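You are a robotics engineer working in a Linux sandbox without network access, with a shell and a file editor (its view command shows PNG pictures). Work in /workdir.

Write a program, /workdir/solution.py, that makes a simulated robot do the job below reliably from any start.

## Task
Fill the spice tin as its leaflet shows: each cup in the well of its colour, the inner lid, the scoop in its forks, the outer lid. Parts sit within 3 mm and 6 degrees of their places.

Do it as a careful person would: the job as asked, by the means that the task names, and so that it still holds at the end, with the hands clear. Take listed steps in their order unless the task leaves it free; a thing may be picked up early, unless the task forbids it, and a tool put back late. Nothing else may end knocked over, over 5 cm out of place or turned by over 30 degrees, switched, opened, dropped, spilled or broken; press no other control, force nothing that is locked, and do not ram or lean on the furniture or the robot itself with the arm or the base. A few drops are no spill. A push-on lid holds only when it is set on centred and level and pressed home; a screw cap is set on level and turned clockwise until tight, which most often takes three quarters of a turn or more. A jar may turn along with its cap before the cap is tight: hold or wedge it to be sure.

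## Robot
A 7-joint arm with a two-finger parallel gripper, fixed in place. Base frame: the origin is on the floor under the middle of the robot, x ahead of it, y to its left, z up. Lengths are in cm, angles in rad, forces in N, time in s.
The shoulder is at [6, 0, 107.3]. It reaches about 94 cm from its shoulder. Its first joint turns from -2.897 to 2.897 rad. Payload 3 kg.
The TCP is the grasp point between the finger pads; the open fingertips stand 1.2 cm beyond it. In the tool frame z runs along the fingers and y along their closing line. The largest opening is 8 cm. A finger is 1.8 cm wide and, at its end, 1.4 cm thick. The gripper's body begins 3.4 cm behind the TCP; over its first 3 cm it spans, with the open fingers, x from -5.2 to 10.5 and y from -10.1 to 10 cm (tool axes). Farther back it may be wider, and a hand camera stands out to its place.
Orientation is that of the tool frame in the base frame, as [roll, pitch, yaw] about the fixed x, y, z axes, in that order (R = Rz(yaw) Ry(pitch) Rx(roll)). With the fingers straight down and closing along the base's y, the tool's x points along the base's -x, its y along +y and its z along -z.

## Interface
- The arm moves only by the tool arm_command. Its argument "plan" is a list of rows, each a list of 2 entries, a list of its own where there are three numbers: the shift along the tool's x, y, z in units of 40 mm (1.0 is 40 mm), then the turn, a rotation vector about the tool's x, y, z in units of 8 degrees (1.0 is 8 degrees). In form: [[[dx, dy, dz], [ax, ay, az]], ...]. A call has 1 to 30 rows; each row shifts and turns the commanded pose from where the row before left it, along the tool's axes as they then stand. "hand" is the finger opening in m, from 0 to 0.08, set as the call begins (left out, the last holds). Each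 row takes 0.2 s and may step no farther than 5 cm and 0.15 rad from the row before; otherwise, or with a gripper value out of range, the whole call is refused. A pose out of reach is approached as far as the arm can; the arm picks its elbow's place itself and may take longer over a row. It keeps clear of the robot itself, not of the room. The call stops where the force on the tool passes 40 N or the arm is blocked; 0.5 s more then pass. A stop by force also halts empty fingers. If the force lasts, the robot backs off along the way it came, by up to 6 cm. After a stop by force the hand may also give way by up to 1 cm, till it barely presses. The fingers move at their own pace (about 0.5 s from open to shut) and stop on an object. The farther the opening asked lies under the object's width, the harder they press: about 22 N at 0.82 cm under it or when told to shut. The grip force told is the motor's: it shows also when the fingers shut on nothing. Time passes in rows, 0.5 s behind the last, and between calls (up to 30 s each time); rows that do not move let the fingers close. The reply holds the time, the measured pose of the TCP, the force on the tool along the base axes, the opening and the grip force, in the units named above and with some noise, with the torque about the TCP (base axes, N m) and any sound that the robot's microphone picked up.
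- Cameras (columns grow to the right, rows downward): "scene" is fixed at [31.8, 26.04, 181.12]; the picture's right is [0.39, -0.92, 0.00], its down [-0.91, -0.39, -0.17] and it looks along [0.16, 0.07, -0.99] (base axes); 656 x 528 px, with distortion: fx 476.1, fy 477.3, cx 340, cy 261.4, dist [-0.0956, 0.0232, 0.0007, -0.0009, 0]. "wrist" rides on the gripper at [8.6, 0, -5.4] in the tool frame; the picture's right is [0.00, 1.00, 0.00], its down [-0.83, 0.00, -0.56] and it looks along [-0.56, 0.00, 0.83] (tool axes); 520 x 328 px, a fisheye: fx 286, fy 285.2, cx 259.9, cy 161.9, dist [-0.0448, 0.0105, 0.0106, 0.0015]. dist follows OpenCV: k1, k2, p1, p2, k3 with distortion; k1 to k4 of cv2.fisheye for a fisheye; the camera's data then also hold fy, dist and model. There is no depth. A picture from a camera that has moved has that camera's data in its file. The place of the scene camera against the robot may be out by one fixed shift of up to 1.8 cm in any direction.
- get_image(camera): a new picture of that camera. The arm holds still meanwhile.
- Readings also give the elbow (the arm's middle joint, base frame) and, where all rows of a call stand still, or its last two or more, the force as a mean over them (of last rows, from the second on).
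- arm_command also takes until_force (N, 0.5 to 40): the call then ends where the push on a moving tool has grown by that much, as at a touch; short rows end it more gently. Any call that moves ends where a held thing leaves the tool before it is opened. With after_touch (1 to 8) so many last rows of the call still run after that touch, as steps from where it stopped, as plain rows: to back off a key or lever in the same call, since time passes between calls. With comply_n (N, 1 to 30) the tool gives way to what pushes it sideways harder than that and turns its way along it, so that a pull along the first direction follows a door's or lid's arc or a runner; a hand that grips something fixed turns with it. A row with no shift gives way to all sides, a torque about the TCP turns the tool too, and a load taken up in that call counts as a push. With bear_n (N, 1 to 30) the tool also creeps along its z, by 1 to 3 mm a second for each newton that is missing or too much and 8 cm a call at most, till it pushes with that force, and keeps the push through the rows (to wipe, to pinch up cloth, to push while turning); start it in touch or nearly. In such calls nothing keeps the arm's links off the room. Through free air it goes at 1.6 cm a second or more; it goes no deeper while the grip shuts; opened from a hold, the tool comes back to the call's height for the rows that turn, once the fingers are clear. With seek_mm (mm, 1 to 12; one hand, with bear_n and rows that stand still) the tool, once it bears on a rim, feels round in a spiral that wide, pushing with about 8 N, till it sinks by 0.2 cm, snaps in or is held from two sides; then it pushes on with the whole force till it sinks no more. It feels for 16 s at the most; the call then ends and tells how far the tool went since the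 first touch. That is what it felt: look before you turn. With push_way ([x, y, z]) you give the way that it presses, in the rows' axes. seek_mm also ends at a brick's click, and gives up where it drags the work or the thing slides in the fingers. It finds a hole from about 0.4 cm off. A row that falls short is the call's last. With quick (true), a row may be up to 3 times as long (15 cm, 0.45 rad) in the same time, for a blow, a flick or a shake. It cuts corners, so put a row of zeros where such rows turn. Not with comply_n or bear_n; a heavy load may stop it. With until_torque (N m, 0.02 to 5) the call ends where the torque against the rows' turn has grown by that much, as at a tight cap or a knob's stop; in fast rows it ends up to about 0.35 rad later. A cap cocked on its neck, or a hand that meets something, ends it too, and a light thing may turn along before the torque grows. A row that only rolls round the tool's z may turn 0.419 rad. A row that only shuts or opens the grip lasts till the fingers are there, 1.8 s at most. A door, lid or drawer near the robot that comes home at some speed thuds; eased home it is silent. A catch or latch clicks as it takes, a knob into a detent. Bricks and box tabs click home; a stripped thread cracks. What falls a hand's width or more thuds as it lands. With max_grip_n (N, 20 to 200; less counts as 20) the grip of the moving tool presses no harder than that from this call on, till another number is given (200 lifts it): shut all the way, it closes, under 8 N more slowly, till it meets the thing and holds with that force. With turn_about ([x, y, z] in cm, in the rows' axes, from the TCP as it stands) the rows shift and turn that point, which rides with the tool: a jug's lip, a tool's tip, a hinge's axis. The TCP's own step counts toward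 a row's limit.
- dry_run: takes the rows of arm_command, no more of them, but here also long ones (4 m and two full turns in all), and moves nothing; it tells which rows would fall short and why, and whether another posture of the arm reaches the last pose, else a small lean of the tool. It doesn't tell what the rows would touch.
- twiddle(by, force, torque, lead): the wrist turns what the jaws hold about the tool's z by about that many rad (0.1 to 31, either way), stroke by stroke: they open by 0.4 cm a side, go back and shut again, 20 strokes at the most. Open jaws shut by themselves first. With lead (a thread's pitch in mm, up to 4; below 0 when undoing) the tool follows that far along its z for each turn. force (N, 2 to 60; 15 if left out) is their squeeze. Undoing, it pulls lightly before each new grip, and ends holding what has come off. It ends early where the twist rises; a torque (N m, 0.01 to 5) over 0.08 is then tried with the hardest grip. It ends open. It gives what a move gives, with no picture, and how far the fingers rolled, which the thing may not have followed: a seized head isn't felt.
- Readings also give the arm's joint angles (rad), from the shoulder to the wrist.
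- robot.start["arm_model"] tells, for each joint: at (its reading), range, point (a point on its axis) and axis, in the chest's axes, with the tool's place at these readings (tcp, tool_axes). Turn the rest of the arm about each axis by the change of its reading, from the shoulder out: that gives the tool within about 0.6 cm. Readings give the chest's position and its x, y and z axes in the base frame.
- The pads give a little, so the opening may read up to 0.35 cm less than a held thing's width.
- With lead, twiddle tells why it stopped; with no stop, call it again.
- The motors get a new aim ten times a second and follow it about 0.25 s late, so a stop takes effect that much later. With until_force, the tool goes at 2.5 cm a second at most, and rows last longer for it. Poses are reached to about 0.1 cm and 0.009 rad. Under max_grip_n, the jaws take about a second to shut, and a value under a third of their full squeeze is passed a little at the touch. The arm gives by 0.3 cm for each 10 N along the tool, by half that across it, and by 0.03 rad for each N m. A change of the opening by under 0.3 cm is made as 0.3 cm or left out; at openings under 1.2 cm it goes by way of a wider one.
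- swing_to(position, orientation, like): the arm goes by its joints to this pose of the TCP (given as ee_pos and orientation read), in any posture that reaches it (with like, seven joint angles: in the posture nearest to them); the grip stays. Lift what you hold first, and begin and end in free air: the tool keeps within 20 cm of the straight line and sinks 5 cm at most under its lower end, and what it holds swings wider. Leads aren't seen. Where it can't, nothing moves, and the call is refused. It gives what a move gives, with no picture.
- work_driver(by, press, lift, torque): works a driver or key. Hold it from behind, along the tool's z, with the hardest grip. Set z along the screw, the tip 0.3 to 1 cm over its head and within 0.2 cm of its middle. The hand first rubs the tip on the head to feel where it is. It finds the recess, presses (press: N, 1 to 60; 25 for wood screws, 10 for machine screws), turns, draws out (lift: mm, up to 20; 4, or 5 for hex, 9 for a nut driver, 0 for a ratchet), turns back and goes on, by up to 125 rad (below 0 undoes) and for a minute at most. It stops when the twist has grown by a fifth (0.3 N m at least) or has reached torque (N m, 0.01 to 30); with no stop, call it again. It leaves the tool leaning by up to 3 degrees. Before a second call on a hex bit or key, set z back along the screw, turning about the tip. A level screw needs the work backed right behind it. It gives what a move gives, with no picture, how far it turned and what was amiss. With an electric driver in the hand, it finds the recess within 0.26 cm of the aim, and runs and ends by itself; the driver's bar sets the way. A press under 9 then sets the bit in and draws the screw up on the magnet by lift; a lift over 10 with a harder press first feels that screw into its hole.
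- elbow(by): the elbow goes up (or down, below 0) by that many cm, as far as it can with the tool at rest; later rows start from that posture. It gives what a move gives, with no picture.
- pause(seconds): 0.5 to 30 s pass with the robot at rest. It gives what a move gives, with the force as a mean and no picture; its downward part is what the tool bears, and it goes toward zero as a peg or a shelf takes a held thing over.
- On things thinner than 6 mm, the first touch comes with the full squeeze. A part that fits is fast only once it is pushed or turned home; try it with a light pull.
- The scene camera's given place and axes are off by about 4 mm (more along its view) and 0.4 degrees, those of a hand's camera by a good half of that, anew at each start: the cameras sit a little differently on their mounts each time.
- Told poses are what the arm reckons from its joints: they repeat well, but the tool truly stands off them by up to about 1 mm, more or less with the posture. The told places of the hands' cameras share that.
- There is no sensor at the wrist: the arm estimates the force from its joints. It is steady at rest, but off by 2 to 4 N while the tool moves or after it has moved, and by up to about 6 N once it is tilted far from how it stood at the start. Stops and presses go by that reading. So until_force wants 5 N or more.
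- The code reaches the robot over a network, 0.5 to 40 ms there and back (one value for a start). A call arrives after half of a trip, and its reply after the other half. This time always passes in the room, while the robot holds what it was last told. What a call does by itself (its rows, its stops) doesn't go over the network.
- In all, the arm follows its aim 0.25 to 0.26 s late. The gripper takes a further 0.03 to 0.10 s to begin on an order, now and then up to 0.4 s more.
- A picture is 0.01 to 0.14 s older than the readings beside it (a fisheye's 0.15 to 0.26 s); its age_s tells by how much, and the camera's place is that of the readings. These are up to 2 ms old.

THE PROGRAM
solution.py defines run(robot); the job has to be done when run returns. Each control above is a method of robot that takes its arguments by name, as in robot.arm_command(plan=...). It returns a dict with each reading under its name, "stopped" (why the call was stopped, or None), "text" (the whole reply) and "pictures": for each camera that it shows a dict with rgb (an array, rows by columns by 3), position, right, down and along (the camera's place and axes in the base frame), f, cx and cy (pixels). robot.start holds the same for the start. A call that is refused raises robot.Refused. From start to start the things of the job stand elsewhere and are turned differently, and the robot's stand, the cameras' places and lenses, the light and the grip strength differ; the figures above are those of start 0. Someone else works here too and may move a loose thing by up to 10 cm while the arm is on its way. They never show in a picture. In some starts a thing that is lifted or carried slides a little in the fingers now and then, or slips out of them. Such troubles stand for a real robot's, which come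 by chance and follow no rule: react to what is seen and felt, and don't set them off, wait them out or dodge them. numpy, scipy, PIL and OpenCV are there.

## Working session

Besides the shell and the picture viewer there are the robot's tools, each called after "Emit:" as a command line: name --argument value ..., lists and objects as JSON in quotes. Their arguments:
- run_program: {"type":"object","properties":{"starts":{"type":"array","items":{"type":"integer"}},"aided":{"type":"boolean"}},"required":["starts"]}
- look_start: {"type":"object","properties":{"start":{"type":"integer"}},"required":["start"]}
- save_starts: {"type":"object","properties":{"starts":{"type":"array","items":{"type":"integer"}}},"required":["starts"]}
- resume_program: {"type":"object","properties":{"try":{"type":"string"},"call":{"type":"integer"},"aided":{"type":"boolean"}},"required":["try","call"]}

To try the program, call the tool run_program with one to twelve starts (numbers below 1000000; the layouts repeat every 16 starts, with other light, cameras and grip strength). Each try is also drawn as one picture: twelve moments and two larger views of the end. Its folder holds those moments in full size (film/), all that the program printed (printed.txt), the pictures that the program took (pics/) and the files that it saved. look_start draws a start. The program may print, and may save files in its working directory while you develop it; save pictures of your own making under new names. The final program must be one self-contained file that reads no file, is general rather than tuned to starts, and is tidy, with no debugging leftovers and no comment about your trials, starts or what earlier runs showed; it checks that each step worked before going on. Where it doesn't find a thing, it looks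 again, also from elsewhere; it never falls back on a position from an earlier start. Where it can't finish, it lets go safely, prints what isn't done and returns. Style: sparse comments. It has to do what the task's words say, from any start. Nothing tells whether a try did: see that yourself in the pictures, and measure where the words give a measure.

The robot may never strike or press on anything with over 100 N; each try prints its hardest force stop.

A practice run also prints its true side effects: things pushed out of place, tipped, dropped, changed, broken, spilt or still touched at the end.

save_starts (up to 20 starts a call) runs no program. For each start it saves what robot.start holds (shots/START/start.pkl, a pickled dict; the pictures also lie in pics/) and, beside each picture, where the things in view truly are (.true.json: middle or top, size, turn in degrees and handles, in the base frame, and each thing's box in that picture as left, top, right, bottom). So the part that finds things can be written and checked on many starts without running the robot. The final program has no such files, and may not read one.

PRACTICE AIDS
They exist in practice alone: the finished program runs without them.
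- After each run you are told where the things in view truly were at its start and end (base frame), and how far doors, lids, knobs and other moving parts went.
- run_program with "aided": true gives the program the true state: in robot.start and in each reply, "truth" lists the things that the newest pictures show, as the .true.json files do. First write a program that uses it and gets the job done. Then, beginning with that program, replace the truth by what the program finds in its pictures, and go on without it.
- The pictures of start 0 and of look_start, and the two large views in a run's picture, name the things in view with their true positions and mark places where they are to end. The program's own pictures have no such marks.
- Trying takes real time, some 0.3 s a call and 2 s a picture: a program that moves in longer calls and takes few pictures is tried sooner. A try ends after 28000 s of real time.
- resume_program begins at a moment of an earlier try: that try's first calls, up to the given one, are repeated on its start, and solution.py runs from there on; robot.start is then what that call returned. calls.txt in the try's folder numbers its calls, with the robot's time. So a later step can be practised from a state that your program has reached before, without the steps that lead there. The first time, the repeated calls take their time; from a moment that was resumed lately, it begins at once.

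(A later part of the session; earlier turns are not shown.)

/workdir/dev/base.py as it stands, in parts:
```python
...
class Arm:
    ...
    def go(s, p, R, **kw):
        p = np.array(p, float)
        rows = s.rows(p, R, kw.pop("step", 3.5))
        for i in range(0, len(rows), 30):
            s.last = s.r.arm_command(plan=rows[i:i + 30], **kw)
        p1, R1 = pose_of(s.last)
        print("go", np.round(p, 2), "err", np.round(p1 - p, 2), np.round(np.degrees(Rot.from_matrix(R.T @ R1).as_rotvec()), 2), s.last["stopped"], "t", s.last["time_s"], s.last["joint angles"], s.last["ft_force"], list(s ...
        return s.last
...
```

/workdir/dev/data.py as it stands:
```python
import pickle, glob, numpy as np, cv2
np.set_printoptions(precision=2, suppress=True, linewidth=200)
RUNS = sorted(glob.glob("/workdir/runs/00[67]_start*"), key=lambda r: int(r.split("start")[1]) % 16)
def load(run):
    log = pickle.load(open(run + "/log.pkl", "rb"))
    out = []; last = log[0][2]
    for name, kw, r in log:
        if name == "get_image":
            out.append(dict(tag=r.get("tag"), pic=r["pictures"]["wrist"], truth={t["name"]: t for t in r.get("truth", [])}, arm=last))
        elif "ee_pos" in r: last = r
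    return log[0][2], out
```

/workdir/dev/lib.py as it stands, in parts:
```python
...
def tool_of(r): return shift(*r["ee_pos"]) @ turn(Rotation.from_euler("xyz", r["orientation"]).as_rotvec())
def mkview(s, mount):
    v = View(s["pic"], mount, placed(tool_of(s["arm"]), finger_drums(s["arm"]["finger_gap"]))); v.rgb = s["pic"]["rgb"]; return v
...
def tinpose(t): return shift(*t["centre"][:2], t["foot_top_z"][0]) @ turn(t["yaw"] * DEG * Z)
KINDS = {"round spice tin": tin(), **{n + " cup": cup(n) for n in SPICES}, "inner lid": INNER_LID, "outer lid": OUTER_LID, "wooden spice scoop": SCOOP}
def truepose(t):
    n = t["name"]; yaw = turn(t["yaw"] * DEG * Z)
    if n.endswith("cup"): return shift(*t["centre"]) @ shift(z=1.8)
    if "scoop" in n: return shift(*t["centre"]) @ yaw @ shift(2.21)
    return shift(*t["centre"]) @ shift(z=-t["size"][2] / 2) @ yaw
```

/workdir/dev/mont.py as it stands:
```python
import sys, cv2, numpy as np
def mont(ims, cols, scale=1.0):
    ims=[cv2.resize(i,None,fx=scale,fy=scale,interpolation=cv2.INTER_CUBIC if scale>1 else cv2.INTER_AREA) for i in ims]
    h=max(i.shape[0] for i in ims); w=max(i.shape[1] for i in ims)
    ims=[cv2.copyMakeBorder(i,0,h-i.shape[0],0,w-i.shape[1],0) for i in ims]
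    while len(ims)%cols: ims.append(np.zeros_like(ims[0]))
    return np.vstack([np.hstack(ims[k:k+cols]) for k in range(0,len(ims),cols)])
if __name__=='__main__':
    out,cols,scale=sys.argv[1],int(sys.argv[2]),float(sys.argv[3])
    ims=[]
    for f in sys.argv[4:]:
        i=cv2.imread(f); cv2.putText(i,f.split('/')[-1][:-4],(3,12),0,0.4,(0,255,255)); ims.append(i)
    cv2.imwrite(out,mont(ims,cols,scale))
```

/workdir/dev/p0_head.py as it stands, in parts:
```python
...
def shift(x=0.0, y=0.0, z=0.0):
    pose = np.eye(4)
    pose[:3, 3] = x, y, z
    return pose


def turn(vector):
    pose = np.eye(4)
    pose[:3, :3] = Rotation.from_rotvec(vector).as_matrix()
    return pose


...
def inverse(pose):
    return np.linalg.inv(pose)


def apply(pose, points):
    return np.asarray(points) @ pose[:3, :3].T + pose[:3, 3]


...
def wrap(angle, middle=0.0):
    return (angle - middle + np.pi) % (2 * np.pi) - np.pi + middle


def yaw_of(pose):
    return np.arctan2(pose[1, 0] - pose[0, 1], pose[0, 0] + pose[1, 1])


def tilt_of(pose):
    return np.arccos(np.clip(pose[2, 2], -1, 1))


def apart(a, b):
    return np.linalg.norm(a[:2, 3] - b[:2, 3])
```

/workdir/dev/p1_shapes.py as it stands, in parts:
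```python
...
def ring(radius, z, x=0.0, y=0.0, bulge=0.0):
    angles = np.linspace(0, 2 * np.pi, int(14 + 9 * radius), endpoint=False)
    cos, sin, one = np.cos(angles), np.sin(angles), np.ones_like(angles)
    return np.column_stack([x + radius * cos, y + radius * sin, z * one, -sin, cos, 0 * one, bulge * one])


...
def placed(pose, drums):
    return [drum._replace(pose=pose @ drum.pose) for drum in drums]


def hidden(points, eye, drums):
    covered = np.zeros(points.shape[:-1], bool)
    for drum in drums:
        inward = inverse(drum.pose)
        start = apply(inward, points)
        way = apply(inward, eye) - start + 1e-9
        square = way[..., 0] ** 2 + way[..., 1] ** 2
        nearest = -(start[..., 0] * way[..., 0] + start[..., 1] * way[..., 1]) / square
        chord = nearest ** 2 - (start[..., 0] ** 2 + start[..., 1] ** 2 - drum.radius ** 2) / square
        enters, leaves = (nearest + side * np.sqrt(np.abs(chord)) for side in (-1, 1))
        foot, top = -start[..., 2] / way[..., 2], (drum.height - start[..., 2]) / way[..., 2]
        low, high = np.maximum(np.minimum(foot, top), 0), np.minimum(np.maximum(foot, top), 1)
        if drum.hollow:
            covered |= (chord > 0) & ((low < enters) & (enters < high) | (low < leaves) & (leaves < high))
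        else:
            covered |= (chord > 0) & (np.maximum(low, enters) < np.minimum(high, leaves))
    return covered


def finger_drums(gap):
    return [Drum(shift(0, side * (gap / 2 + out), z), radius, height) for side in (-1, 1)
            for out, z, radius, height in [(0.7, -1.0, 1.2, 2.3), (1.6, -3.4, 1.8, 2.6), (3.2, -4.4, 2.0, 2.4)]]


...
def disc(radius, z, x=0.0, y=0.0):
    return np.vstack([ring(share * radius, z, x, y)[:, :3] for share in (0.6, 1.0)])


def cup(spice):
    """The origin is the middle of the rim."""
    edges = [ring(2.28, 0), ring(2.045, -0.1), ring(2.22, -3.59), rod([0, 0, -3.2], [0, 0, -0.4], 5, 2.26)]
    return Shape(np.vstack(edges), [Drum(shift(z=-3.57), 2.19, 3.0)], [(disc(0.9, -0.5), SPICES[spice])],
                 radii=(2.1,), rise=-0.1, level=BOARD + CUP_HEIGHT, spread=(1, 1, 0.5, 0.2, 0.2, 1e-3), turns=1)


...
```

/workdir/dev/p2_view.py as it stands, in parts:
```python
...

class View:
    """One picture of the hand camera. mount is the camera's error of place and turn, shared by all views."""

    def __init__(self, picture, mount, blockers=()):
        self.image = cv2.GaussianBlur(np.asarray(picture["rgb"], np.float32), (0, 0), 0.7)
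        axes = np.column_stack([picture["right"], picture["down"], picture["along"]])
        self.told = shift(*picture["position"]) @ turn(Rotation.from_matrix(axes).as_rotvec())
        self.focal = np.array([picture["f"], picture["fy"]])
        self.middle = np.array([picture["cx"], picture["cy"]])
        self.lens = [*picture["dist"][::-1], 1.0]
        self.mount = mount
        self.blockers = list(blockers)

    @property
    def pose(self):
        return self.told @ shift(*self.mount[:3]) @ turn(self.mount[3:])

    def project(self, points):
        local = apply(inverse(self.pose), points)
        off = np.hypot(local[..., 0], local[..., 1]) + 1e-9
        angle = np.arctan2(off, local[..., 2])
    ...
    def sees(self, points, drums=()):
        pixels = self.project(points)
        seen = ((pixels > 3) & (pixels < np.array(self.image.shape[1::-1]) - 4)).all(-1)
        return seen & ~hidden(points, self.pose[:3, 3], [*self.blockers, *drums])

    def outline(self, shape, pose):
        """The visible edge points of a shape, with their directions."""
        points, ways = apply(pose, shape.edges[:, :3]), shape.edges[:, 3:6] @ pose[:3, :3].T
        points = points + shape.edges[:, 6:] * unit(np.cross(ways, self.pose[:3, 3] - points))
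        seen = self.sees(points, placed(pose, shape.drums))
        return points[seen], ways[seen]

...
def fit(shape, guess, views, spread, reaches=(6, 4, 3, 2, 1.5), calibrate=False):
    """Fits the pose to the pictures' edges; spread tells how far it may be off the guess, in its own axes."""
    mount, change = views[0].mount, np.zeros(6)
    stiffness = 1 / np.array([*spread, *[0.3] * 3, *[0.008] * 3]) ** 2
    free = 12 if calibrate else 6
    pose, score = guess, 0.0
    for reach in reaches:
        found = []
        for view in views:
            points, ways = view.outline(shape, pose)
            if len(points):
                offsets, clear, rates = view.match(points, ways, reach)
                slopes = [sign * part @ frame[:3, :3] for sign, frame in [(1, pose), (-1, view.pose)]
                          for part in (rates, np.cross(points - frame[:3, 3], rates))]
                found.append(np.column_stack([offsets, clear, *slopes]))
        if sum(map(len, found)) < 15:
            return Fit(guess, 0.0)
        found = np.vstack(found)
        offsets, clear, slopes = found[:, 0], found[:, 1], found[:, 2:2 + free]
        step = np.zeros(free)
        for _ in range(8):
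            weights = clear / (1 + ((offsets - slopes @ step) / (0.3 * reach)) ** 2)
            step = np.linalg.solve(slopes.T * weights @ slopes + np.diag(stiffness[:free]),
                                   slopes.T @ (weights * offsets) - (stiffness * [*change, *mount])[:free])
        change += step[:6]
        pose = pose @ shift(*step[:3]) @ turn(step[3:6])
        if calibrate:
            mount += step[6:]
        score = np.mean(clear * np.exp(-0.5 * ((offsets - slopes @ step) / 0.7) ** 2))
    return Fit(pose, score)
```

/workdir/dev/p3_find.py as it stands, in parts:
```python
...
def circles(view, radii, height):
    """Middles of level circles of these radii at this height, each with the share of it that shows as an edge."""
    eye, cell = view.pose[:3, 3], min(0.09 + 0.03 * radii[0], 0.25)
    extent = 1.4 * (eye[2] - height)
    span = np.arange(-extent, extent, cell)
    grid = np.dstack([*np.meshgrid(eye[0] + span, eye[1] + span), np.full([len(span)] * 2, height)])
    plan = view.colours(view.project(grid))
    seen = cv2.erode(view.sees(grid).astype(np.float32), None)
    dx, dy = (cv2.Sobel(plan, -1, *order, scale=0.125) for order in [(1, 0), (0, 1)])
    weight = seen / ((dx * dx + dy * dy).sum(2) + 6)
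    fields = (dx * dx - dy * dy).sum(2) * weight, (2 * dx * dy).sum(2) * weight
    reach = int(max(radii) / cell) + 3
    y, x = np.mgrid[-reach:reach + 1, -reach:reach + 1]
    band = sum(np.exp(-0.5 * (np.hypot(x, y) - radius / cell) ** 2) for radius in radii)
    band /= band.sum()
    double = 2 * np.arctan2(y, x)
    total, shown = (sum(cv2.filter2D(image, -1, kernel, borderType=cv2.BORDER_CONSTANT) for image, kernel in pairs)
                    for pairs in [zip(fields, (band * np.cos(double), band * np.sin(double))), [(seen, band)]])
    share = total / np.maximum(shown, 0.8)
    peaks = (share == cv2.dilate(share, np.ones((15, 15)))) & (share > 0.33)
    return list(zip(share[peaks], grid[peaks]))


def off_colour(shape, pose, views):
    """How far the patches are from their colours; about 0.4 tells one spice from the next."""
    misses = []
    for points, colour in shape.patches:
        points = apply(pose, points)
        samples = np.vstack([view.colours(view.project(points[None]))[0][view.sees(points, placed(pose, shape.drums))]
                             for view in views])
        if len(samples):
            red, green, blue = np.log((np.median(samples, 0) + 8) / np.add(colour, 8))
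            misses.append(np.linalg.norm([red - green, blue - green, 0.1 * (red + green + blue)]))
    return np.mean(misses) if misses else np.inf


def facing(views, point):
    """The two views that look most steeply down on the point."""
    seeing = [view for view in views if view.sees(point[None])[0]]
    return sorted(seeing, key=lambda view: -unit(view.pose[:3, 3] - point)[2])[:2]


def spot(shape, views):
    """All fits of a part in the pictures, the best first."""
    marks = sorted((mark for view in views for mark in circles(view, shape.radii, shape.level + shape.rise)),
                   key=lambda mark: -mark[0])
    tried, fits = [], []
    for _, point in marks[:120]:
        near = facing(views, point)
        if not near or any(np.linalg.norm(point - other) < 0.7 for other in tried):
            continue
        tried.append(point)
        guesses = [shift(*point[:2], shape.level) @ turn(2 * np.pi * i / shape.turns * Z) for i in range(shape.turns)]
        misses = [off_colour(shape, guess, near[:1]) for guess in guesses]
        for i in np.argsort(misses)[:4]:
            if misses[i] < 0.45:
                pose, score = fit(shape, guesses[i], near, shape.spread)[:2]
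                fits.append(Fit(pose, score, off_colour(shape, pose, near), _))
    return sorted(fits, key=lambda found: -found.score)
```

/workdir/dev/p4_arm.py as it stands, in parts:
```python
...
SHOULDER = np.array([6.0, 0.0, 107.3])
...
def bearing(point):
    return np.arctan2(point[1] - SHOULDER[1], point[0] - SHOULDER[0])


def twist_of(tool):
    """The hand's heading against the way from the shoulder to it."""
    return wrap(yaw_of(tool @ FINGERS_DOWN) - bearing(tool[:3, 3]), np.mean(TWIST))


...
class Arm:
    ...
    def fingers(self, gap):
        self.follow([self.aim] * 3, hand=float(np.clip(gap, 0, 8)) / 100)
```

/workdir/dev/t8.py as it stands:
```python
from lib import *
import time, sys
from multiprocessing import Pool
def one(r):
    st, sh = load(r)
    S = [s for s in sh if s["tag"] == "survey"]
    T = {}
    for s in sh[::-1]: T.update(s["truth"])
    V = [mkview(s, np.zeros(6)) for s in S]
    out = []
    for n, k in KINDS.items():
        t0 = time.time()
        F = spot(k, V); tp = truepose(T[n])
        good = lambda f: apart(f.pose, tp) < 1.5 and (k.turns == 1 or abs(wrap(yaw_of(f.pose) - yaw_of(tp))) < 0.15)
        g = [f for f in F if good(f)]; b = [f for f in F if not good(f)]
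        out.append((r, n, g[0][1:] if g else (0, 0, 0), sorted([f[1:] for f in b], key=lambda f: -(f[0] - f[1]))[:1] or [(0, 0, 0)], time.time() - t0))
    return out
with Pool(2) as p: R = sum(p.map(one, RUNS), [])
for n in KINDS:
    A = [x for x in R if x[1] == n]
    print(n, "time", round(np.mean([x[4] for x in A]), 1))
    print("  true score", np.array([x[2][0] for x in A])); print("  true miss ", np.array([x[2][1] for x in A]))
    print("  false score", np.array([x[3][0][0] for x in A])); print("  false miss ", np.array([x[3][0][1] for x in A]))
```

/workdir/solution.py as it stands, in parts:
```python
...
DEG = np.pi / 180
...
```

```bash
cd /workdir/dev && python - <<'E'
s=open('p0_head.py').read()
s=s.replace('''    pose[:3, :3] = Rotation.from_rotvec(vector).as_matrix()''','''    pose[:3, :3] = cv2.Rodrigues(np.array(vector, float))[0]''')
open('p0_head.py','w').write(s)
s=open('p1_shapes.py').read()
a=s.index("def hidden("); b=s.index("def finger_drums")
s=s[:a]+'''def hidden(points, eye, drums):
    """Which points the drums hide from the eye."""
    inward = inverse(np.array([drum.pose for drum in drums]))
    radius, height, hollow = np.array([drum[1:] for drum in drums]).T[..., None]
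    start = inward[:, :3, :3] @ points.T + inward[:, :3, 3:]
    way = inward[:, :3, :3] @ (eye - points).T + 1e-9
    square = (way[:, :2] ** 2).sum(1)
    nearest = -(start[:, :2] * way[:, :2]).sum(1) / square
    chord = nearest ** 2 - ((start[:, :2] ** 2).sum(1) - radius ** 2) / square
    enters, leaves = nearest - np.sqrt(np.abs(chord)), nearest + np.sqrt(np.abs(chord))
    foot, top = -start[:, 2] / way[:, 2], (height - start[:, 2]) / way[:, 2]
    low, high = np.maximum(np.minimum(foot, top), 0), np.minimum(np.maximum(foot, top), 1)
    through_wall = (low < enters) & (enters < high) | (low < leaves) & (leaves < high)
    through_body = np.maximum(low, enters) < np.minimum(high, leaves)
    return ((chord > 0) & np.where(hollow, through_wall, through_body)).any(0)


'''+s[b:]
open('p1_shapes.py','w').write(s)
s=open('p2_view.py').read()
s=s.replace('''class View:
    """One picture of the hand camera. mount is the camera's error of place and turn, shared by all views."""

    def __init__(self, picture, mount, blockers=()):''','''class View:
    """One picture of the hand camera. mount is the camera's error of place and turn; blockers are the fingers."""

    def __init__(self, picture, mount, blockers):''')
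s=s.replace('''        self.mount = mount
        self.blockers = list(blockers)

    @property
    def pose(self):
        return self.told @ shift(*self.mount[:3]) @ turn(self.mount[3:])

    def project(self, points):
        local = apply(inverse(self.pose), points)
''','''        self.blockers = blockers
        self.remount(mount)

    def remount(self, mount):
        self.mount = mount
        self.pose = self.told @ shift(*mount[:3]) @ turn(mount[3:])
        self.eye = self.pose[:3, 3]

    def project(self, points):
        local = (points - self.eye) @ self.pose[:3, :3]
''')
s=s.replace('''        return seen & ~hidden(points, self.pose[:3, 3], [*self.blockers, *drums])''','''        seen[seen] = ~hidden(points[seen], self.eye, [*self.blockers, *drums])
        return seen''')
s=s.replace("self.pose[:3, 3] - points","self.eye - points")
s=s.replace('''    mount, change = views[0].mount, np.zeros(6)
''','''    change = np.zeros(6)
''').replace("[*change, *mount]","[*change, *views[0].mount]").replace('''            mount += step[6:]
''','''            for view in views:
                view.remount(view.mount + step[6:])
''')
open('p2_view.py','w').write(s)
s=open('p3_find.py').read()
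s=s.replace("view.pose[:3, 3]","view.eye")
a=s.index("def off_colour"); b=s.index("def facing")
s=s[:a]+'''def off_colour(shape, poses, views):
    """For each pose, how far the patches are from their colours; about 0.4 tells one spice from the next."""
    spots = np.array([points for points, _ in shape.patches])
    wanted = np.array([colour for _, colour in shape.patches])
    points = np.array([apply(pose, spots) for pose in poses])
    misses = []
    for view in views:
        seen = np.array([view.sees(some, placed(pose, shape.drums)) for some, pose in zip(points, poses)])
        colours = view.colours(view.project(points).reshape(len(poses), -1, 2)).reshape(points.shape)
        red, green, blue = np.moveaxis(np.log((colours + 8) / (wanted[:, None] + 8)), -1, 0)
        misses.append(np.ma.array(np.linalg.norm([red - green, blue - green, 0.1 * (red + green + blue)], axis=0), mask=~seen))
    return np.ma.median(np.ma.concatenate(misses, 2), 2).mean(1).filled(np.inf)


'''+s[b:]
s=s.replace("misses = [off_colour(shape, guess, near[:1]) for guess in guesses]","misses = off_colour(shape, guesses, near[:1])").replace("off_colour(shape, pose, near)","off_colour(shape, [pose], near)[0]").replace("< 0.45","< 0.36").replace("[:4]","[:3]")
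open('p3_find.py','w').write(s)
s=open('p1_shapes.py').read()
s=s.replace('''    return np.vstack([ring(share * radius, z, x, y)[:, :3] for share in (0.6, 1.0)])''','''    return ring(radius, z, x, y)[:, :3]''').replace("disc(0.9, -0.5)","disc(0.8, -0.5)")
open('p1_shapes.py','w').write(s)
E
OMP_NUM_THREADS=1 OPENBLAS_NUM_THREADS=1 timeout 570 python t8.py
```

```text
round spice tin time 1.0
  true score [0.6  0.55 0.57 0.55 0.55 0.52 0.61 0.69 0.65 0.63 0.66 0.66 0.55 0.55 0.58 0.61]
  true miss  [0.25 0.19 0.19 0.15 0.21 0.17 0.22 0.13 0.19 0.18 0.13 0.21 0.19 0.19 0.2  0.18]
  false score [0.   0.35 0.   0.33 0.32 0.32 0.   0.4  0.37 0.36 0.   0.37 0.39 0.   0.36 0.  ]
  false miss  [0.   0.27 0.   0.26 0.27 0.34 0.   0.21 0.27 0.27 0.   0.28 0.27 0.   0.33 0.  ]
turmeric cup time 1.5
  true score [0.56 0.54 0.55 0.44 0.49 0.66 0.47 0.65 0.61 0.54 0.49 0.63 0.62 0.49 0.59 0.53]
  true miss  [0.11 0.11 0.06 0.05 0.07 0.06 0.1  0.06 0.1  0.09 0.09 0.09 0.07 0.06 0.07 0.11]
  false score [0.   0.   0.37 0.28 0.34 0.31 0.   0.27 0.4  0.   0.27 0.   0.   0.   0.37 0.29]
  false miss  [0.   0.   0.35 0.49 0.16 0.21 0.   0.34 0.31 0.   0.2  0.   0.   0.   0.15 0.31]
chilli cup time 0.2
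  true score [0.5  0.54 0.58 0.43 0.47 0.58 0.54 0.63 0.64 0.5  0.54 0.54 0.55 0.46 0.58 0.52]
  true miss  [0.08 0.07 0.04 0.04 0.03 0.05 0.07 0.07 0.07 0.06 0.08 0.04 0.06 0.05 0.06 0.04]
  false score [0.42 0.24 0.34 0.32 0.29 0.32 0.28 0.3  0.38 0.33 0.27 0.3  0.32 0.31 0.38 0.36]
  false miss  [0.34 0.6  0.25 0.39 0.28 0.33 0.47 0.51 0.29 0.46 0.58 0.28 0.71 0.39 0.34 0.49]
cardamom cup time 0.2
  true score [0.53 0.51 0.6  0.53 0.44 0.57 0.5  0.51 0.57 0.59 0.61 0.57 0.68 0.51 0.54 0.63]
  true miss  [0.1  0.07 0.07 0.05 0.06 0.06 0.1  0.04 0.1  0.05 0.06 0.05 0.06 0.03 0.11 0.05]
  false score [0.29 0.29 0.32 0.34 0.29 0.3  0.34 0.29 0.32 0.29 0.28 0.47 0.34 0.32 0.36 0.33]
  false miss  [0.13 0.13 0.13 0.06 0.09 0.12 0.09 0.05 0.26 0.13 0.11 0.34 0.11 0.16 0.11 0.13]
salt cup time 0.8
  true score [0.48 0.53 0.61 0.45 0.46 0.46 0.54 0.62 0.48 0.52 0.61 0.49 0.63 0.48 0.56 0.56]
  true miss  [0.08 0.06 0.03 0.03 0.02 0.08 0.04 0.05 0.07 0.04 0.05 0.04 0.02 0.03 0.04 0.05]
  false score [0.34 0.3  0.27 0.31 0.39 0.22 0.64 0.34 0.24 0.43 0.33 0.25 0.29 0.35 0.29 0.23]
  false miss  [0.19 0.08 0.13 0.13 0.18 0.05 0.32 0.06 0.12 0.17 0.14 0.07 0.04 0.08 0.07 0.04]
cumin cup time 0.4
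  true score [0.48 0.53 0.48 0.52 0.53 0.54 0.53 0.53 0.55 0.49 0.54 0.49 0.57 0.5  0.48 0.64]
  true miss  [0.11 0.07 0.04 0.05 0.07 0.05 0.08 0.06 0.08 0.06 0.09 0.04 0.08 0.02 0.06 0.04]
  false score [0.32 0.32 0.31 0.38 0.31 0.41 0.29 0.34 0.28 0.35 0.23 0.46 0.33 0.25 0.35 0.33]
  false miss  [0.31 0.18 0.19 0.15 0.23 0.21 0.18 0.14 0.16 0.26 0.16 0.29 0.19 0.22 0.17 0.17]
mustard seed cup time 0.8
  true score [0.47 0.48 0.56 0.44 0.48 0.45 0.64 0.6  0.48 0.63 0.63 0.53 0.59 0.5  0.47 0.48]
  true miss  [0.12 0.04 0.09 0.03 0.08 0.04 0.09 0.04 0.08 0.03 0.05 0.04 0.07 0.12 0.05 0.03]
  false score [0.38 0.23 0.37 0.37 0.39 0.39 0.28 0.36 0.35 0.34 0.34 0.38 0.37 0.32 0.39 0.3 ]
  false miss  [0.21 0.09 0.13 0.06 0.23 0.2  0.11 0.11 0.12 0.13 0.11 0.22 0.08 0.1  0.19 0.07]
rose petal cup time 0.2
  true score [0.51 0.54 0.5  0.46 0.54 0.5  0.53 0.76 0.5  0.51 0.55 0.62 0.53 0.56 0.57 0.55]
  true miss  [0.06 0.07 0.08 0.06 0.05 0.07 0.06 0.07 0.12 0.05 0.09 0.04 0.03 0.05 0.08 0.04]
  false score [0.33 0.27 0.34 0.35 0.31 0.34 0.29 0.37 0.33 0.35 0.27 0.34 0.29 0.37 0.31 0.35]
  false miss  [0.48 0.52 0.18 0.24 0.21 0.17 0.47 0.4  0.19 0.33 0.41 0.31 0.22 0.18 0.31 0.32]
inner lid time 2.5
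  true score [0.44 0.56 0.63 0.44 0.64 0.46 0.63 0.66 0.63 0.64 0.67 0.64 0.56 0.59 0.56 0.67]
  true miss  [0.27 0.08 0.16 0.19 0.2  0.18 0.12 0.1  0.17 0.18 0.1  0.16 0.15 0.18 0.14 0.19]
  false score [0.44 0.5  0.56 0.33 0.56 0.23 0.25 0.59 0.56 0.57 0.59 0.27 0.26 0.53 0.24 0.59]
  false miss  [0.32 0.25 0.29 0.07 0.39 0.06 0.06 0.27 0.35 0.33 0.26 0.05 0.09 0.31 0.06 0.36]
outer lid time 0.8
  true score [0.73 0.7  0.72 0.64 0.66 0.62 0.47 0.77 0.68 0.61 0.7  0.67 0.66 0.64 0.59 0.68]
  true miss  [0.09 0.1  0.16 0.15 0.14 0.17 0.09 0.11 0.23 0.15 0.17 0.11 0.09 0.1  0.12 0.13]
  false score [0.22 0.35 0.25 0.31 0.4  0.34 0.28 0.41 0.25 0.24 0.39 0.18 0.39 0.19 0.36 0.39]
  false miss  [0.16 0.33 0.24 0.31 0.26 0.28 0.29 0.33 0.22 0.27 0.34 0.18 0.21 0.2  0.35 0.3 ]
wooden spice scoop time 5.6
  true score [0.48 0.46 0.48 0.43 0.49 0.44 0.47 0.48 0.5  0.54 0.53 0.53 0.47 0.43 0.45 0.48]
  true miss  [0.14 0.09 0.06 0.14 0.09 0.05 0.09 0.09 0.06 0.1  0.1  0.06 0.11 0.08 0.08 0.12]
  false score [0.23 0.52 0.4  0.44 0.32 0.32 0.35 0.45 0.42 0.41 0.41 0.44 0.48 0.37 0.35 0.41]
  false miss  [0.08 0.05 0.1  0.1  0.12 0.08 0.07 0.15 0.07 0.16 0.11 0.11 0.1  0.14 0.09 0.17]
```

```bash
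cd /workdir/dev && cat > t9.py <<'E'
from lib import *
import time, sys
from multiprocessing import Pool
M = pickle.load(open("/tmp/mounts.pkl", "rb"))
def centre(n, pose):
    if n.endswith("cup"): return apply(pose, [0, 0, -1.8])
    if "scoop" in n: return apply(pose, [-2.21, 0, 0])
    return apply(pose, [0, 0, {"inner lid": 1.2, "outer lid": 2.9}[n]])
def one(r):
    st, sh = load(r); out = []
    for n, k in KINDS.items():
        S = [s for s in sh if s["tag"] == n]
        if len(S) != 2: continue
        t = S[-1]["truth"][n]; V = [mkview(s, M[r]) for s in S]
        t0 = time.time()
        F = sorted(spot(k, V), key=lambda f: f.miss - f.score); tp = truepose(t)
        good = lambda f: apart(f.pose, tp) < 1.5 and (k.turns == 1 or abs(wrap(yaw_of(f.pose) - yaw_of(tp))) < 0.15)
        g = [f for f in F if good(f)]; b = [f for f in F if not good(f)]
        if not g: print("MISSED", r, n); continue
        f = g[0]
        out.append((r, n, f.score, f.miss, centre(n, f.pose) - t["centre"], tilt_of(f.pose) / DEG, t["tilt"], wrap(yaw_of(f.pose) - yaw_of(tp)) / DEG if k.turns > 1 else 0, b[0][1:3] if b else (0, 0), time.time() - t0))
    return out
with Pool(2) as p: R = sum(p.map(one, RUNS), [])
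for n in list(KINDS)[1:]:
    A = [x for x in R if x[1] == n]
    print(n, "time", round(np.mean([x[-1] for x in A]), 1), "score", np.percentile([x[2] for x in A], [0, 50]), "miss", np.percentile([x[3] for x in A], [50, 100]), "err", np.mean([x[4] for x in A], 0), np.abs([x[4] for x in A]).max(0), "yaw", np.abs([x[7] for x in A]).max().round(1), "false", np.round(max([x[8] for x in A], key=lambda f: f[0] - f[1]), 2))
    print("    tilts", [(x[6], round(float(x[5]), 1), round(float(x[2]),2)) for x in A if x[6] or x[5] > 1.5])
E
OMP_NUM_THREADS=1 OPENBLAS_NUM_THREADS=1 timeout 570 python t9.py
```

```text
turmeric cup time 0.1 score [0.47 0.58] miss [0.07 0.12] err [-0.02 -0.02 -0.01] [0.29 0.09 0.1 ] yaw 0 false [0.48 0.07]
    tilts [(0, 1.5, 0.6), (15, 9.3, 0.47), (0, 2.1, 0.55), (15, 16.2, 0.65), (14, 14.2, 0.62), (0, 1.7, 0.57)]
chilli cup time 0.1 score [0.39 0.6 ] miss [0.06 0.09] err [-0.08 -0.08 -0.04] [0.37 0.33 0.27] yaw 0 false [0.41 0.24]
    tilts [(0, 3.2, 0.42), (21, 5.0, 0.48), (0, 1.9, 0.6), (0, 1.9, 0.59), (0, 1.7, 0.69), (17, 10.0, 0.55), (0, 1.5, 0.63), (18, 7.9, 0.47), (17, 9.8, 0.55), (0, 2.5, 0.57), (0, 2.1, 0.61), (0, 10.3, 0.39)]
cardamom cup time 0.1 score [0.43 0.61] miss [0.06 0.15] err [-0.05 -0.01  0.01] [0.41 0.22 0.18] yaw 0 false [0.28 0.1 ]
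    tilts [(17, 12.3, 0.48), (23, 9.6, 0.43), (14, 13.9, 0.65), (17, 6.4, 0.47)]
salt cup time 0.3 score [0.49 0.59] miss [0.04 0.09] err [-0.07 -0.1  -0.01] [0.25 0.44 0.2 ] yaw 0 false [0.44 0.13]
    tilts [(0, 1.6, 0.62), (0, 2.3, 0.58), (17, 8.2, 0.49), (0, 2.2, 0.51), (15, 4.7, 0.56), (23, 19.2, 0.69), (0, 1.6, 0.62), (0, 1.5, 0.63), (14, 2.4, 0.53), (14, 7.5, 0.49), (0, 1.7, 0.59), (15, 11.2, 0.6)]
cumin cup time 0.2 score [0.39 0.64] miss [0.06 0.13] err [-0.04 -0.02  0.01] [0.33 0.27 0.24] yaw 0 false [0.4  0.17]
    tilts [(17, 3.3, 0.39), (15, 14.6, 0.53), (16, 9.0, 0.45), (15, 7.8, 0.46), (14, 10.4, 0.66)]
mustard seed cup time 0.3 score [0.42 0.58] miss [0.06 0.12] err [-0.06 -0.09 -0.02] [0.44 0.36 0.52] yaw 0 false [0.39 0.1 ]
    tilts [(0, 1.7, 0.59), (18, 11.7, 0.47), (0, 1.8, 0.55), (16, 5.9, 0.42), (0, 2.3, 0.61), (0, 1.6, 0.63), (14, 2.7, 0.56), (14, 7.5, 0.45), (23, 4.2, 0.43), (0, 1.7, 0.64), (20, 18.7, 0.57), (0, 1.6, 0.7), (16, 7.9, 0.46)]
rose petal cup time 0.1 score [0.42 0.54] miss [0.07 0.14] err [-0.06  0.01 -0.01] [0.33 0.19 0.24] yaw 0 false [0.29 0.17]
    tilts [(0, 1.6, 0.54), (15, 5.9, 0.42), (15, 6.2, 0.47), (15, 10.4, 0.43), (17, 12.0, 0.51), (0, 1.9, 0.54)]
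inner lid time 0.3 score [0.44 0.71] miss [0.1  0.14] err [-0.02  0.01  0.  ] [0.15 0.32 0.07] yaw 2.0 false [0.62 0.27]
    tilts [(5, 4.7, 0.71), (5, 3.0, 0.44)]
outer lid time 0.1 score [0.69 0.73] miss [0.16 0.24] err [-0.    0.01  0.  ] [0.07 0.1  0.07] yaw 0 false [0.26 0.17]
    tilts [(5, 4.6, 0.73), (4, 4.6, 0.69), (4, 4.5, 0.74)]
wooden spice scoop time 0.9 score [0.6 0.7] miss [0.07 0.1 ] err [-0.02 -0.01 -0.02] [0.12 0.09 0.07] yaw 1.0 false [0.57 0.09]
    tilts []
```

```bash
cd /workdir/dev && cat >> p3_find.py <<'E'


def polish(shape, pose, views, spread):
    """Fits again from tilted guesses: a part may stand on the edge of a board."""
    best = fit(shape, pose, views, spread)
    for size in (1.4, 0.6, 0.25):
        tilts = [turn(size * np.array([np.cos(way), np.sin(way), 0]) * spread[3:]) for way in np.arange(6) * 60 * DEG]
        fits = [fit(shape, best.pose @ tilt, views, spread, (5, 3, 2, 2, 1.5)) for tilt in tilts]
        best = max([best] + fits, key=lambda found: found.score)
    return best
E
sed -i 's/        f = g\[0\]/        f = polish(k, g[0].pose, V, k.spread)/' t9.py
OMP_NUM_THREADS=1 OPENBLAS_NUM_THREADS=1 timeout 570 python t9.py
```

```text
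turmeric cup time 0.3 score [0.54 0.63] miss [0. 0.] err [-0.   -0.01 -0.02] [0.11 0.06 0.09] yaw 0 false [0.48 0.07]
    tilts [(0, 1.6, 0.61), (15, 15.7, 0.67), (0, 2.3, 0.56), (0, 2.7, 0.56), (0, 1.8, 0.63), (0, 1.5, 0.65), (0, 1.8, 0.6), (15, 16.2, 0.65), (14, 15.3, 0.64), (0, 2.1, 0.58)]
chilli cup time 0.3 score [0.49 0.63] miss [0. 0.] err [-0.03  0.01  0.03] [0.18 0.09 0.12] yaw 0 false [0.41 0.24]
    tilts [(21, 21.1, 0.75), (0, 1.9, 0.61), (0, 1.8, 0.62), (0, 1.7, 0.69), (17, 18.3, 0.73), (0, 1.6, 0.64), (18, 19.1, 0.79), (17, 18.3, 0.72), (0, 1.6, 0.58), (0, 2.1, 0.61), (0, 2.6, 0.49)]
cardamom cup time 0.3 score [0.54 0.65] miss [0. 0.] err [-0.    0.02 -0.01] [0.07 0.1  0.09] yaw 0 false [0.28 0.1 ]
    tilts [(17, 17.5, 0.68), (23, 21.9, 0.65), (14, 13.8, 0.66), (0, 1.6, 0.61), (17, 20.1, 0.65)]
salt cup time 0.5 score [0.51 0.62] miss [0. 0.] err [-0.04 -0.01  0.04] [0.12 0.07 0.15] yaw 0 false [0.44 0.13]
    tilts [(0, 1.6, 0.63), (0, 2.2, 0.59), (17, 18.0, 0.75), (0, 2.7, 0.51), (0, 1.6, 0.61), (15, 14.5, 0.63), (23, 22.6, 0.76), (0, 1.5, 0.62), (14, 14.1, 0.68), (14, 14.7, 0.71), (0, 1.5, 0.59), (15, 14.5, 0.73)]
cumin cup time 0.3 score [0.57 0.65] miss [0. 0.] err [ 0.01 -0.01 -0.  ] [0.09 0.14 0.12] yaw 0 false [0.4  0.17]
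    tilts [(17, 16.0, 0.63), (15, 14.4, 0.57), (16, 16.0, 0.64), (15, 14.7, 0.7), (14, 12.4, 0.72)]
mustard seed cup time 0.4 score [0.56 0.67] miss [0. 0.] err [-0.02  0.    0.02] [0.12 0.09 0.09] yaw 0 false [0.39 0.1 ]
    tilts [(18, 18.5, 0.73), (0, 1.6, 0.56), (16, 16.1, 0.66), (0, 2.2, 0.62), (14, 14.2, 0.77), (14, 13.3, 0.67), (23, 23.3, 0.8), (0, 1.5, 0.66), (20, 20.3, 0.59), (0, 1.6, 0.71), (16, 16.6, 0.74)]
rose petal cup time 0.3 score [0.53 0.6 ] miss [0. 0.] err [ 0.01  0.01 -0.02] [0.13 0.1  0.12] yaw 0 false [0.29 0.17]
    tilts [(0, 2.7, 0.59), (0, 1.7, 0.57), (15, 19.2, 0.61), (15, 16.8, 0.65), (15, 15.8, 0.64), (17, 17.7, 0.64), (0, 1.9, 0.58), (0, 1.6, 0.6)]
inner lid time 0.5 score [0.65 0.71] miss [0. 0.] err [-0.02  0.02  0.  ] [0.15 0.11 0.07] yaw 0.9 false [0.62 0.27]
    tilts [(5, 4.7, 0.71), (5, 5.2, 0.65)]
outer lid time 0.4 score [0.69 0.73] miss [0. 0.] err [-0.    0.01  0.  ] [0.07 0.1  0.07] yaw 0 false [0.26 0.17]
    tilts [(5, 4.6, 0.73), (4, 4.6, 0.69), (4, 4.5, 0.74)]
wooden spice scoop time 1.1 score [0.58 0.7 ] miss [0. 0.] err [-0.01 -0.01 -0.02] [0.12 0.09 0.09] yaw 4.8 false [0.57 0.09]
    tilts [(0, 2.1, 0.73), (0, 1.6, 0.58)]
```

```bash
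cd /workdir/dev && cat > t10.py <<'E'
from lib import *
for r in RUNS:
    st, sh = load(r)
    T0, T1 = {}, {}
    for s in sh[::-1]: T0.update(s["truth"])
    for s in sh: T1.update(s["truth"])
    T0.update({t["name"]: t for t in st["truth"]})
    L = T0["spice tin leaflet"]; Lp = shift(*L["centre"]) @ turn(L["yaw"] * DEG * Z)
    o = []
    for T in (T0, T1):
        c = np.array(T["round spice tin"]["centre"])
        o.append((round(float(np.hypot(*(c - SHOULDER)[:2])), 1), apply(inverse(Lp), c)[:2].round(1).tolist()))
    loc = lambda n: apply(inverse(Lp), T0[n]["centre"])[:2].round(0).tolist() if n in T0 else None
    nap = [n for n in T0 if "napkin" in n][0]
    print(r[-7:], o[0], o[1] if o[1] != o[0] else "", L["size"], L["yaw"], "shoulder", apply(inverse(Lp), SHOULDER)[:2].round(0), "inner", loc("inner lid"), "outer", loc("outer lid"), "nap", loc(nap), T0[nap]["size"], "dyaw", round(wrap((T0["inner lid"]["yaw"] - T0["round spice tin"]["yaw"]) * DEG) / DEG))
print(list(T0))
E
python t10.py
```

```text
Traceback (most recent call last):
  File "/workdir/dev/t10.py", line 15, in <module>
    print(r[-7:], o[0], o[1] if o[1] != o[0] else "", L["size"], L["yaw"], "shoulder", apply(inverse(Lp), SHOULDER)[:2].round(0), "inner", loc("inner lid"), "outer", loc("outer lid"), "nap", loc(nap), T0[nap]["size"], "dyaw", round(wrap((T0["inner lid"]["yaw"] - T0["round spice tin"]["yaw"]) * DEG) / DEG))
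                                                                                                                                                                                                         ~~~~~~~^^^^^^^^
KeyError: 'size'
```

View /workdir/start0/pics/000_scene.png

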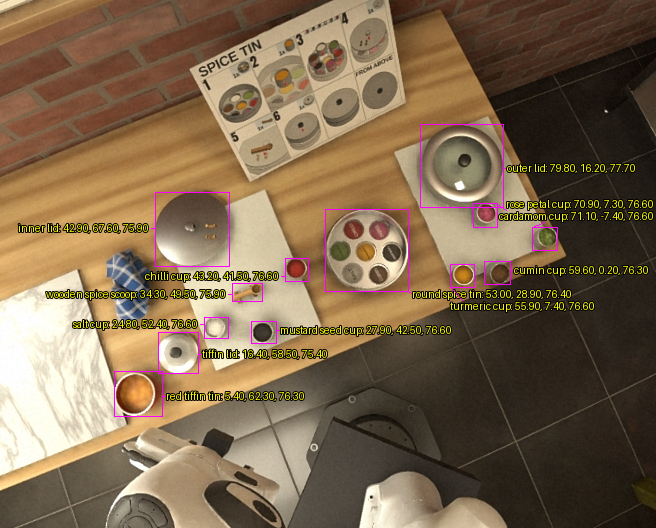

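```bash
cd /workdir/dev && sed -i 's/T0\[nap\]\["size"\], //; s/nap = \[n for n in T0 if "napkin" in n\]\[0\]/nap = ([n for n in T0 if "napkin" in n]+["x"])[0]/; s/loc(nap)/{k:v for k,v in T0.get(nap,{}).items() if r==RUNS[0]}/' t10.py && python t10.py
```

```text
start16 (55.2, [-5.3, -37.1])  [42.0, 19.3, 26.5] -39.0 shoulder [-24. -89.] inner [-38.0, -13.0] outer [23.0, -30.0] nap {'name': 'blue napkin', 'centre': [25.7, 74.4, 76.6], 'corners': [[17.4, 72.2, 76.6], [22.2, 67.2, 78.8], [33.2, 79.3, 74.5], [28.3, 82.6, 75.1]], 'top_z': 81.7, 'own_corners': [[24.4, 75.5, 74.0], [33.2, 79.3, 74.5], [24.9, 81.5, 74.1], [17.8, 73.8, 74.7]], 'lies_open': 0.14} dyaw -26
start17 (73.1, [3.1, -29.6])  [42.0, 19.3, 26.5] -41.0 shoulder [  -5. -102.] inner [-17.0, -26.0] outer [31.0, -31.0] nap {} dyaw -177
start18 (54.1, [-12.4, -38.5]) (63.0, [-8.3, -30.4]) [42.0, 19.3, 26.5] -32.0 shoulder [-28. -90.] inner [-41.0, -14.0] outer [17.0, -30.0] nap {} dyaw 40
start19 (61.5, [0.4, -34.0])  [42.0, 19.3, 26.5] -43.0 shoulder [  6. -95.] inner [-31.0, -20.0] outer [32.0, -25.0] nap {} dyaw -89
_start4 (64.1, [6.3, -31.5]) (73.1, [7.1, -22.6]) [42.0, 19.3, 26.5] -47.0 shoulder [  4. -96.] inner [-23.0, -27.0] outer [36.0, -26.0] nap {} dyaw 1
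start21 (63.7, [4.8, -27.4])  [42.0, 19.3, 26.5] -48.0 shoulder [  6. -91.] inner [-28.0, -24.0] outer [32.0, -24.0] nap {} dyaw -174
_start6 (58.6, [0.6, -42.0])  [42.0, 19.3, 26.5] -42.0 shoulder [  -6. -100.] inner [-26.0, -23.0] outer [34.0, -21.0] nap {} dyaw -106
start23 (64.3, [-2.3, -30.2])  [42.0, 19.3, 26.5] -44.0 shoulder [ -1. -94.] inner [-28.0, -23.0] outer [29.0, -24.0] nap {} dyaw 95
start24 (51.1, [8.3, -38.4])  [42.0, 19.3, 26.5] -50.0 shoulder [  4. -89.] inner [-23.0, -26.0] outer [38.0, -20.0] nap {} dyaw -162
start25 (55.7, [6.4, -40.3])  [42.0, 19.3, 26.5] -44.0 shoulder [ -5. -95.] inner [-22.0, -24.0] outer [38.0, -21.0] nap {} dyaw 88
start10 (62.2, [9.0, -31.4])  [42.0, 19.3, 26.5] -53.0 shoulder [ 20. -93.] inner [-20.0, -29.0] outer [40.0, -13.0] nap {} dyaw -4
start27 (51.0, [2.5, -35.5])  [42.0, 19.3, 26.5] -46.0 shoulder [  3. -87.] inner [-31.0, -26.0] outer [28.0, -27.0] nap {} dyaw 4
start28 (75.0, [-1.6, -27.0])  [42.0, 19.3, 26.5] -45.0 shoulder [ -15. -101.] inner [-32.0, -23.0] outer [26.0, -26.0] nap {} dyaw 118
start29 (55.7, [-4.9, -43.3])  [42.0, 19.3, 26.5] -44.0 shoulder [-16. -98.] inner [-33.0, -25.0] outer [17.0, -27.0] nap {} dyaw -80
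start30 (62.2, [5.7, -30.3])  [42.0, 19.3, 26.5] -45.0 shoulder [  3. -92.] inner [-21.0, -25.0] outer [33.0, -23.0] nap {} dyaw 93
start15 (49.0, [-2.0, -35.4])  [42.0, 19.3, 26.5] -85.0 shoulder [ 14. -82.] inner [-26.0, -25.0] outer [33.0, -23.0] nap {} dyaw -101
['round spice tin', 'turmeric cup', 'chilli cup', 'cardamom cup', 'salt cup', 'cumin cup', 'mustard seed cup', 'rose petal cup', 'inner lid', 'wooden spice scoop', 'outer lid', 'tiffin lid', 'spice board', 'red tiffin tin', 'blue napkin', 'spice tin leaflet']
```

```bash
cd /workdir/dev && cat > t11.py <<'E'
from lib import *
for r in RUNS:
    st, sh = load(r)
    T = {}
    for s in sh: T.update(s["truth"])
    s, t = T["wooden spice scoop"], T["round spice tin"]
    tp = tinpose(t) @ shift(-1.3, -4.7)
    a = wrap(s["yaw"] * DEG - bearing(s["centre"]), 45 * DEG) / DEG; b = wrap(t["yaw"] * DEG - bearing(tp[:3, 3]), 45 * DEG) / DEG
    w = lambda x: round(wrap(x * DEG, 45 * DEG) / DEG)
    print(r[-7:], "A", (w(a), w(b)), "B", (w(a + 180), w(b + 180)), "r", round(np.hypot(*(s["centre"] - SHOULDER)[:2])), round(np.hypot(*(tp[:3, 3] - SHOULDER)[:2])), "tin yaw - leaflet", t["yaw"] - T["spice tin leaflet"]["yaw"])
st, sh = load(RUNS[0])
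for s in sh[7:12]: print(round(twist_of(tool_of(s["arm"])) / DEG), s["arm"]["joint angles"], s["arm"]["text"][-200:].replace("\n", " | "))
E
python t11.py
```

```text
start16 A (-104, 24) B (76, 204) r 57 56 tin yaw - leaflet 90.0
start17 A (-111, -89) B (69, 91) r 65 68 tin yaw - leaflet -4.0
start18 A (-114, 62) B (66, -118) r 62 66 tin yaw - leaflet 130.0
start19 A (-119, 170) B (61, -10) r 65 63 tin yaw - leaflet -91.0
_start4 A (-111, -85) B (69, 95) r 63 68 tin yaw - leaflet 4.0
start21 A (-116, -2) B (64, 178) r 58 62 tin yaw - leaflet 85.0
_start6 A (-108, 26) B (72, 206) r 69 59 tin yaw - leaflet 105.0
start23 A (-120, -93) B (60, 87) r 65 60 tin yaw - leaflet -1.0
start24 A (-112, 70) B (68, -110) r 55 55 tin yaw - leaflet 153.0
start25 A (-111, 185) B (69, 5) r 61 56 tin yaw - leaflet -92.0
start10 A (-118, -89) B (62, 91) r 65 57 tin yaw - leaflet 12.0
start27 A (-121, -104) B (59, 76) r 56 47 tin yaw - leaflet -11.0
start28 A (-104, 160) B (76, -20) r 64 78 tin yaw - leaflet -118.0
start29 A (-105, 97) B (75, -83) r 59 61 tin yaw - leaflet 174.0
start30 A (-112, 177) B (68, -3) r 60 64 tin yaw - leaflet -92.0
start15 A (222, -8) B (42, 172) r 61 47 tin yaw - leaflet 96.0
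0 [0.621, 0.365, -0.077, 1.888, 0.026, 1.241, -0.023] 41, -0.023] | elbow: [21.8, 10.49, 133.9] | joints allow a turn about the tool's z of: [2.618, -4.189] | chest position: [-0.01, -0.01, 107.3] | chest axes: [[1.0, 0.0, 0.0], [0.0, 1.0, 0.0], [0.0, 0.0, 1.0]]
-77 [0.785, 0.318, -0.227, 2.199, 0.278, 0.681, 1.108] 681, 1.108] | elbow: [19.7, 11.09, 134.8] | joints allow a turn about the tool's z of: [1.047, -5.585] | chest position: [-0.01, -0.01, 107.3] | chest axes: [[1.0, 0.0, 0.0], [0.0, 1.0, 0.0], [0.0, 0.0, 1.0]]
0 [0.607, 0.405, -0.056, 2.154, 0.033, 0.653, -0.021] , -0.021] | elbow: [22.69, 11.11, 133.11] | joints allow a turn about the tool's z of: [2.793, -4.363] | chest position: [-0.01, -0.01, 107.3] | chest axes: [[1.0, 0.0, 0.0], [0.0, 1.0, 0.0], [0.0, 0.0, 1.0]]
77 [0.433, 0.309, 0.11, 2.206, -0.218, 0.663, -1.15] 63, -1.15] | elbow: [21.39, 8.11, 134.91] | joints allow a turn about the tool's z of: [4.014, -2.618] | chest position: [-0.01, -0.01, 107.3] | chest axes: [[1.0, 0.0, 0.0], [0.0, 1.0, 0.0], [0.0, 0.0, 1.0]]
151 [0.237, 0.305, 0.295, 2.201, -0.265, 0.572, -2.428] 72, -2.428] | elbow: [22.01, 6.42, 135.1] | joints allow a turn about the tool's z of: [5.411, -1.745] | chest position: [-0.01, -0.01, 107.3] | chest axes: [[1.0, 0.0, 0.0], [0.0, 1.0, 0.0], [0.0, 0.0, 1.0]]
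```

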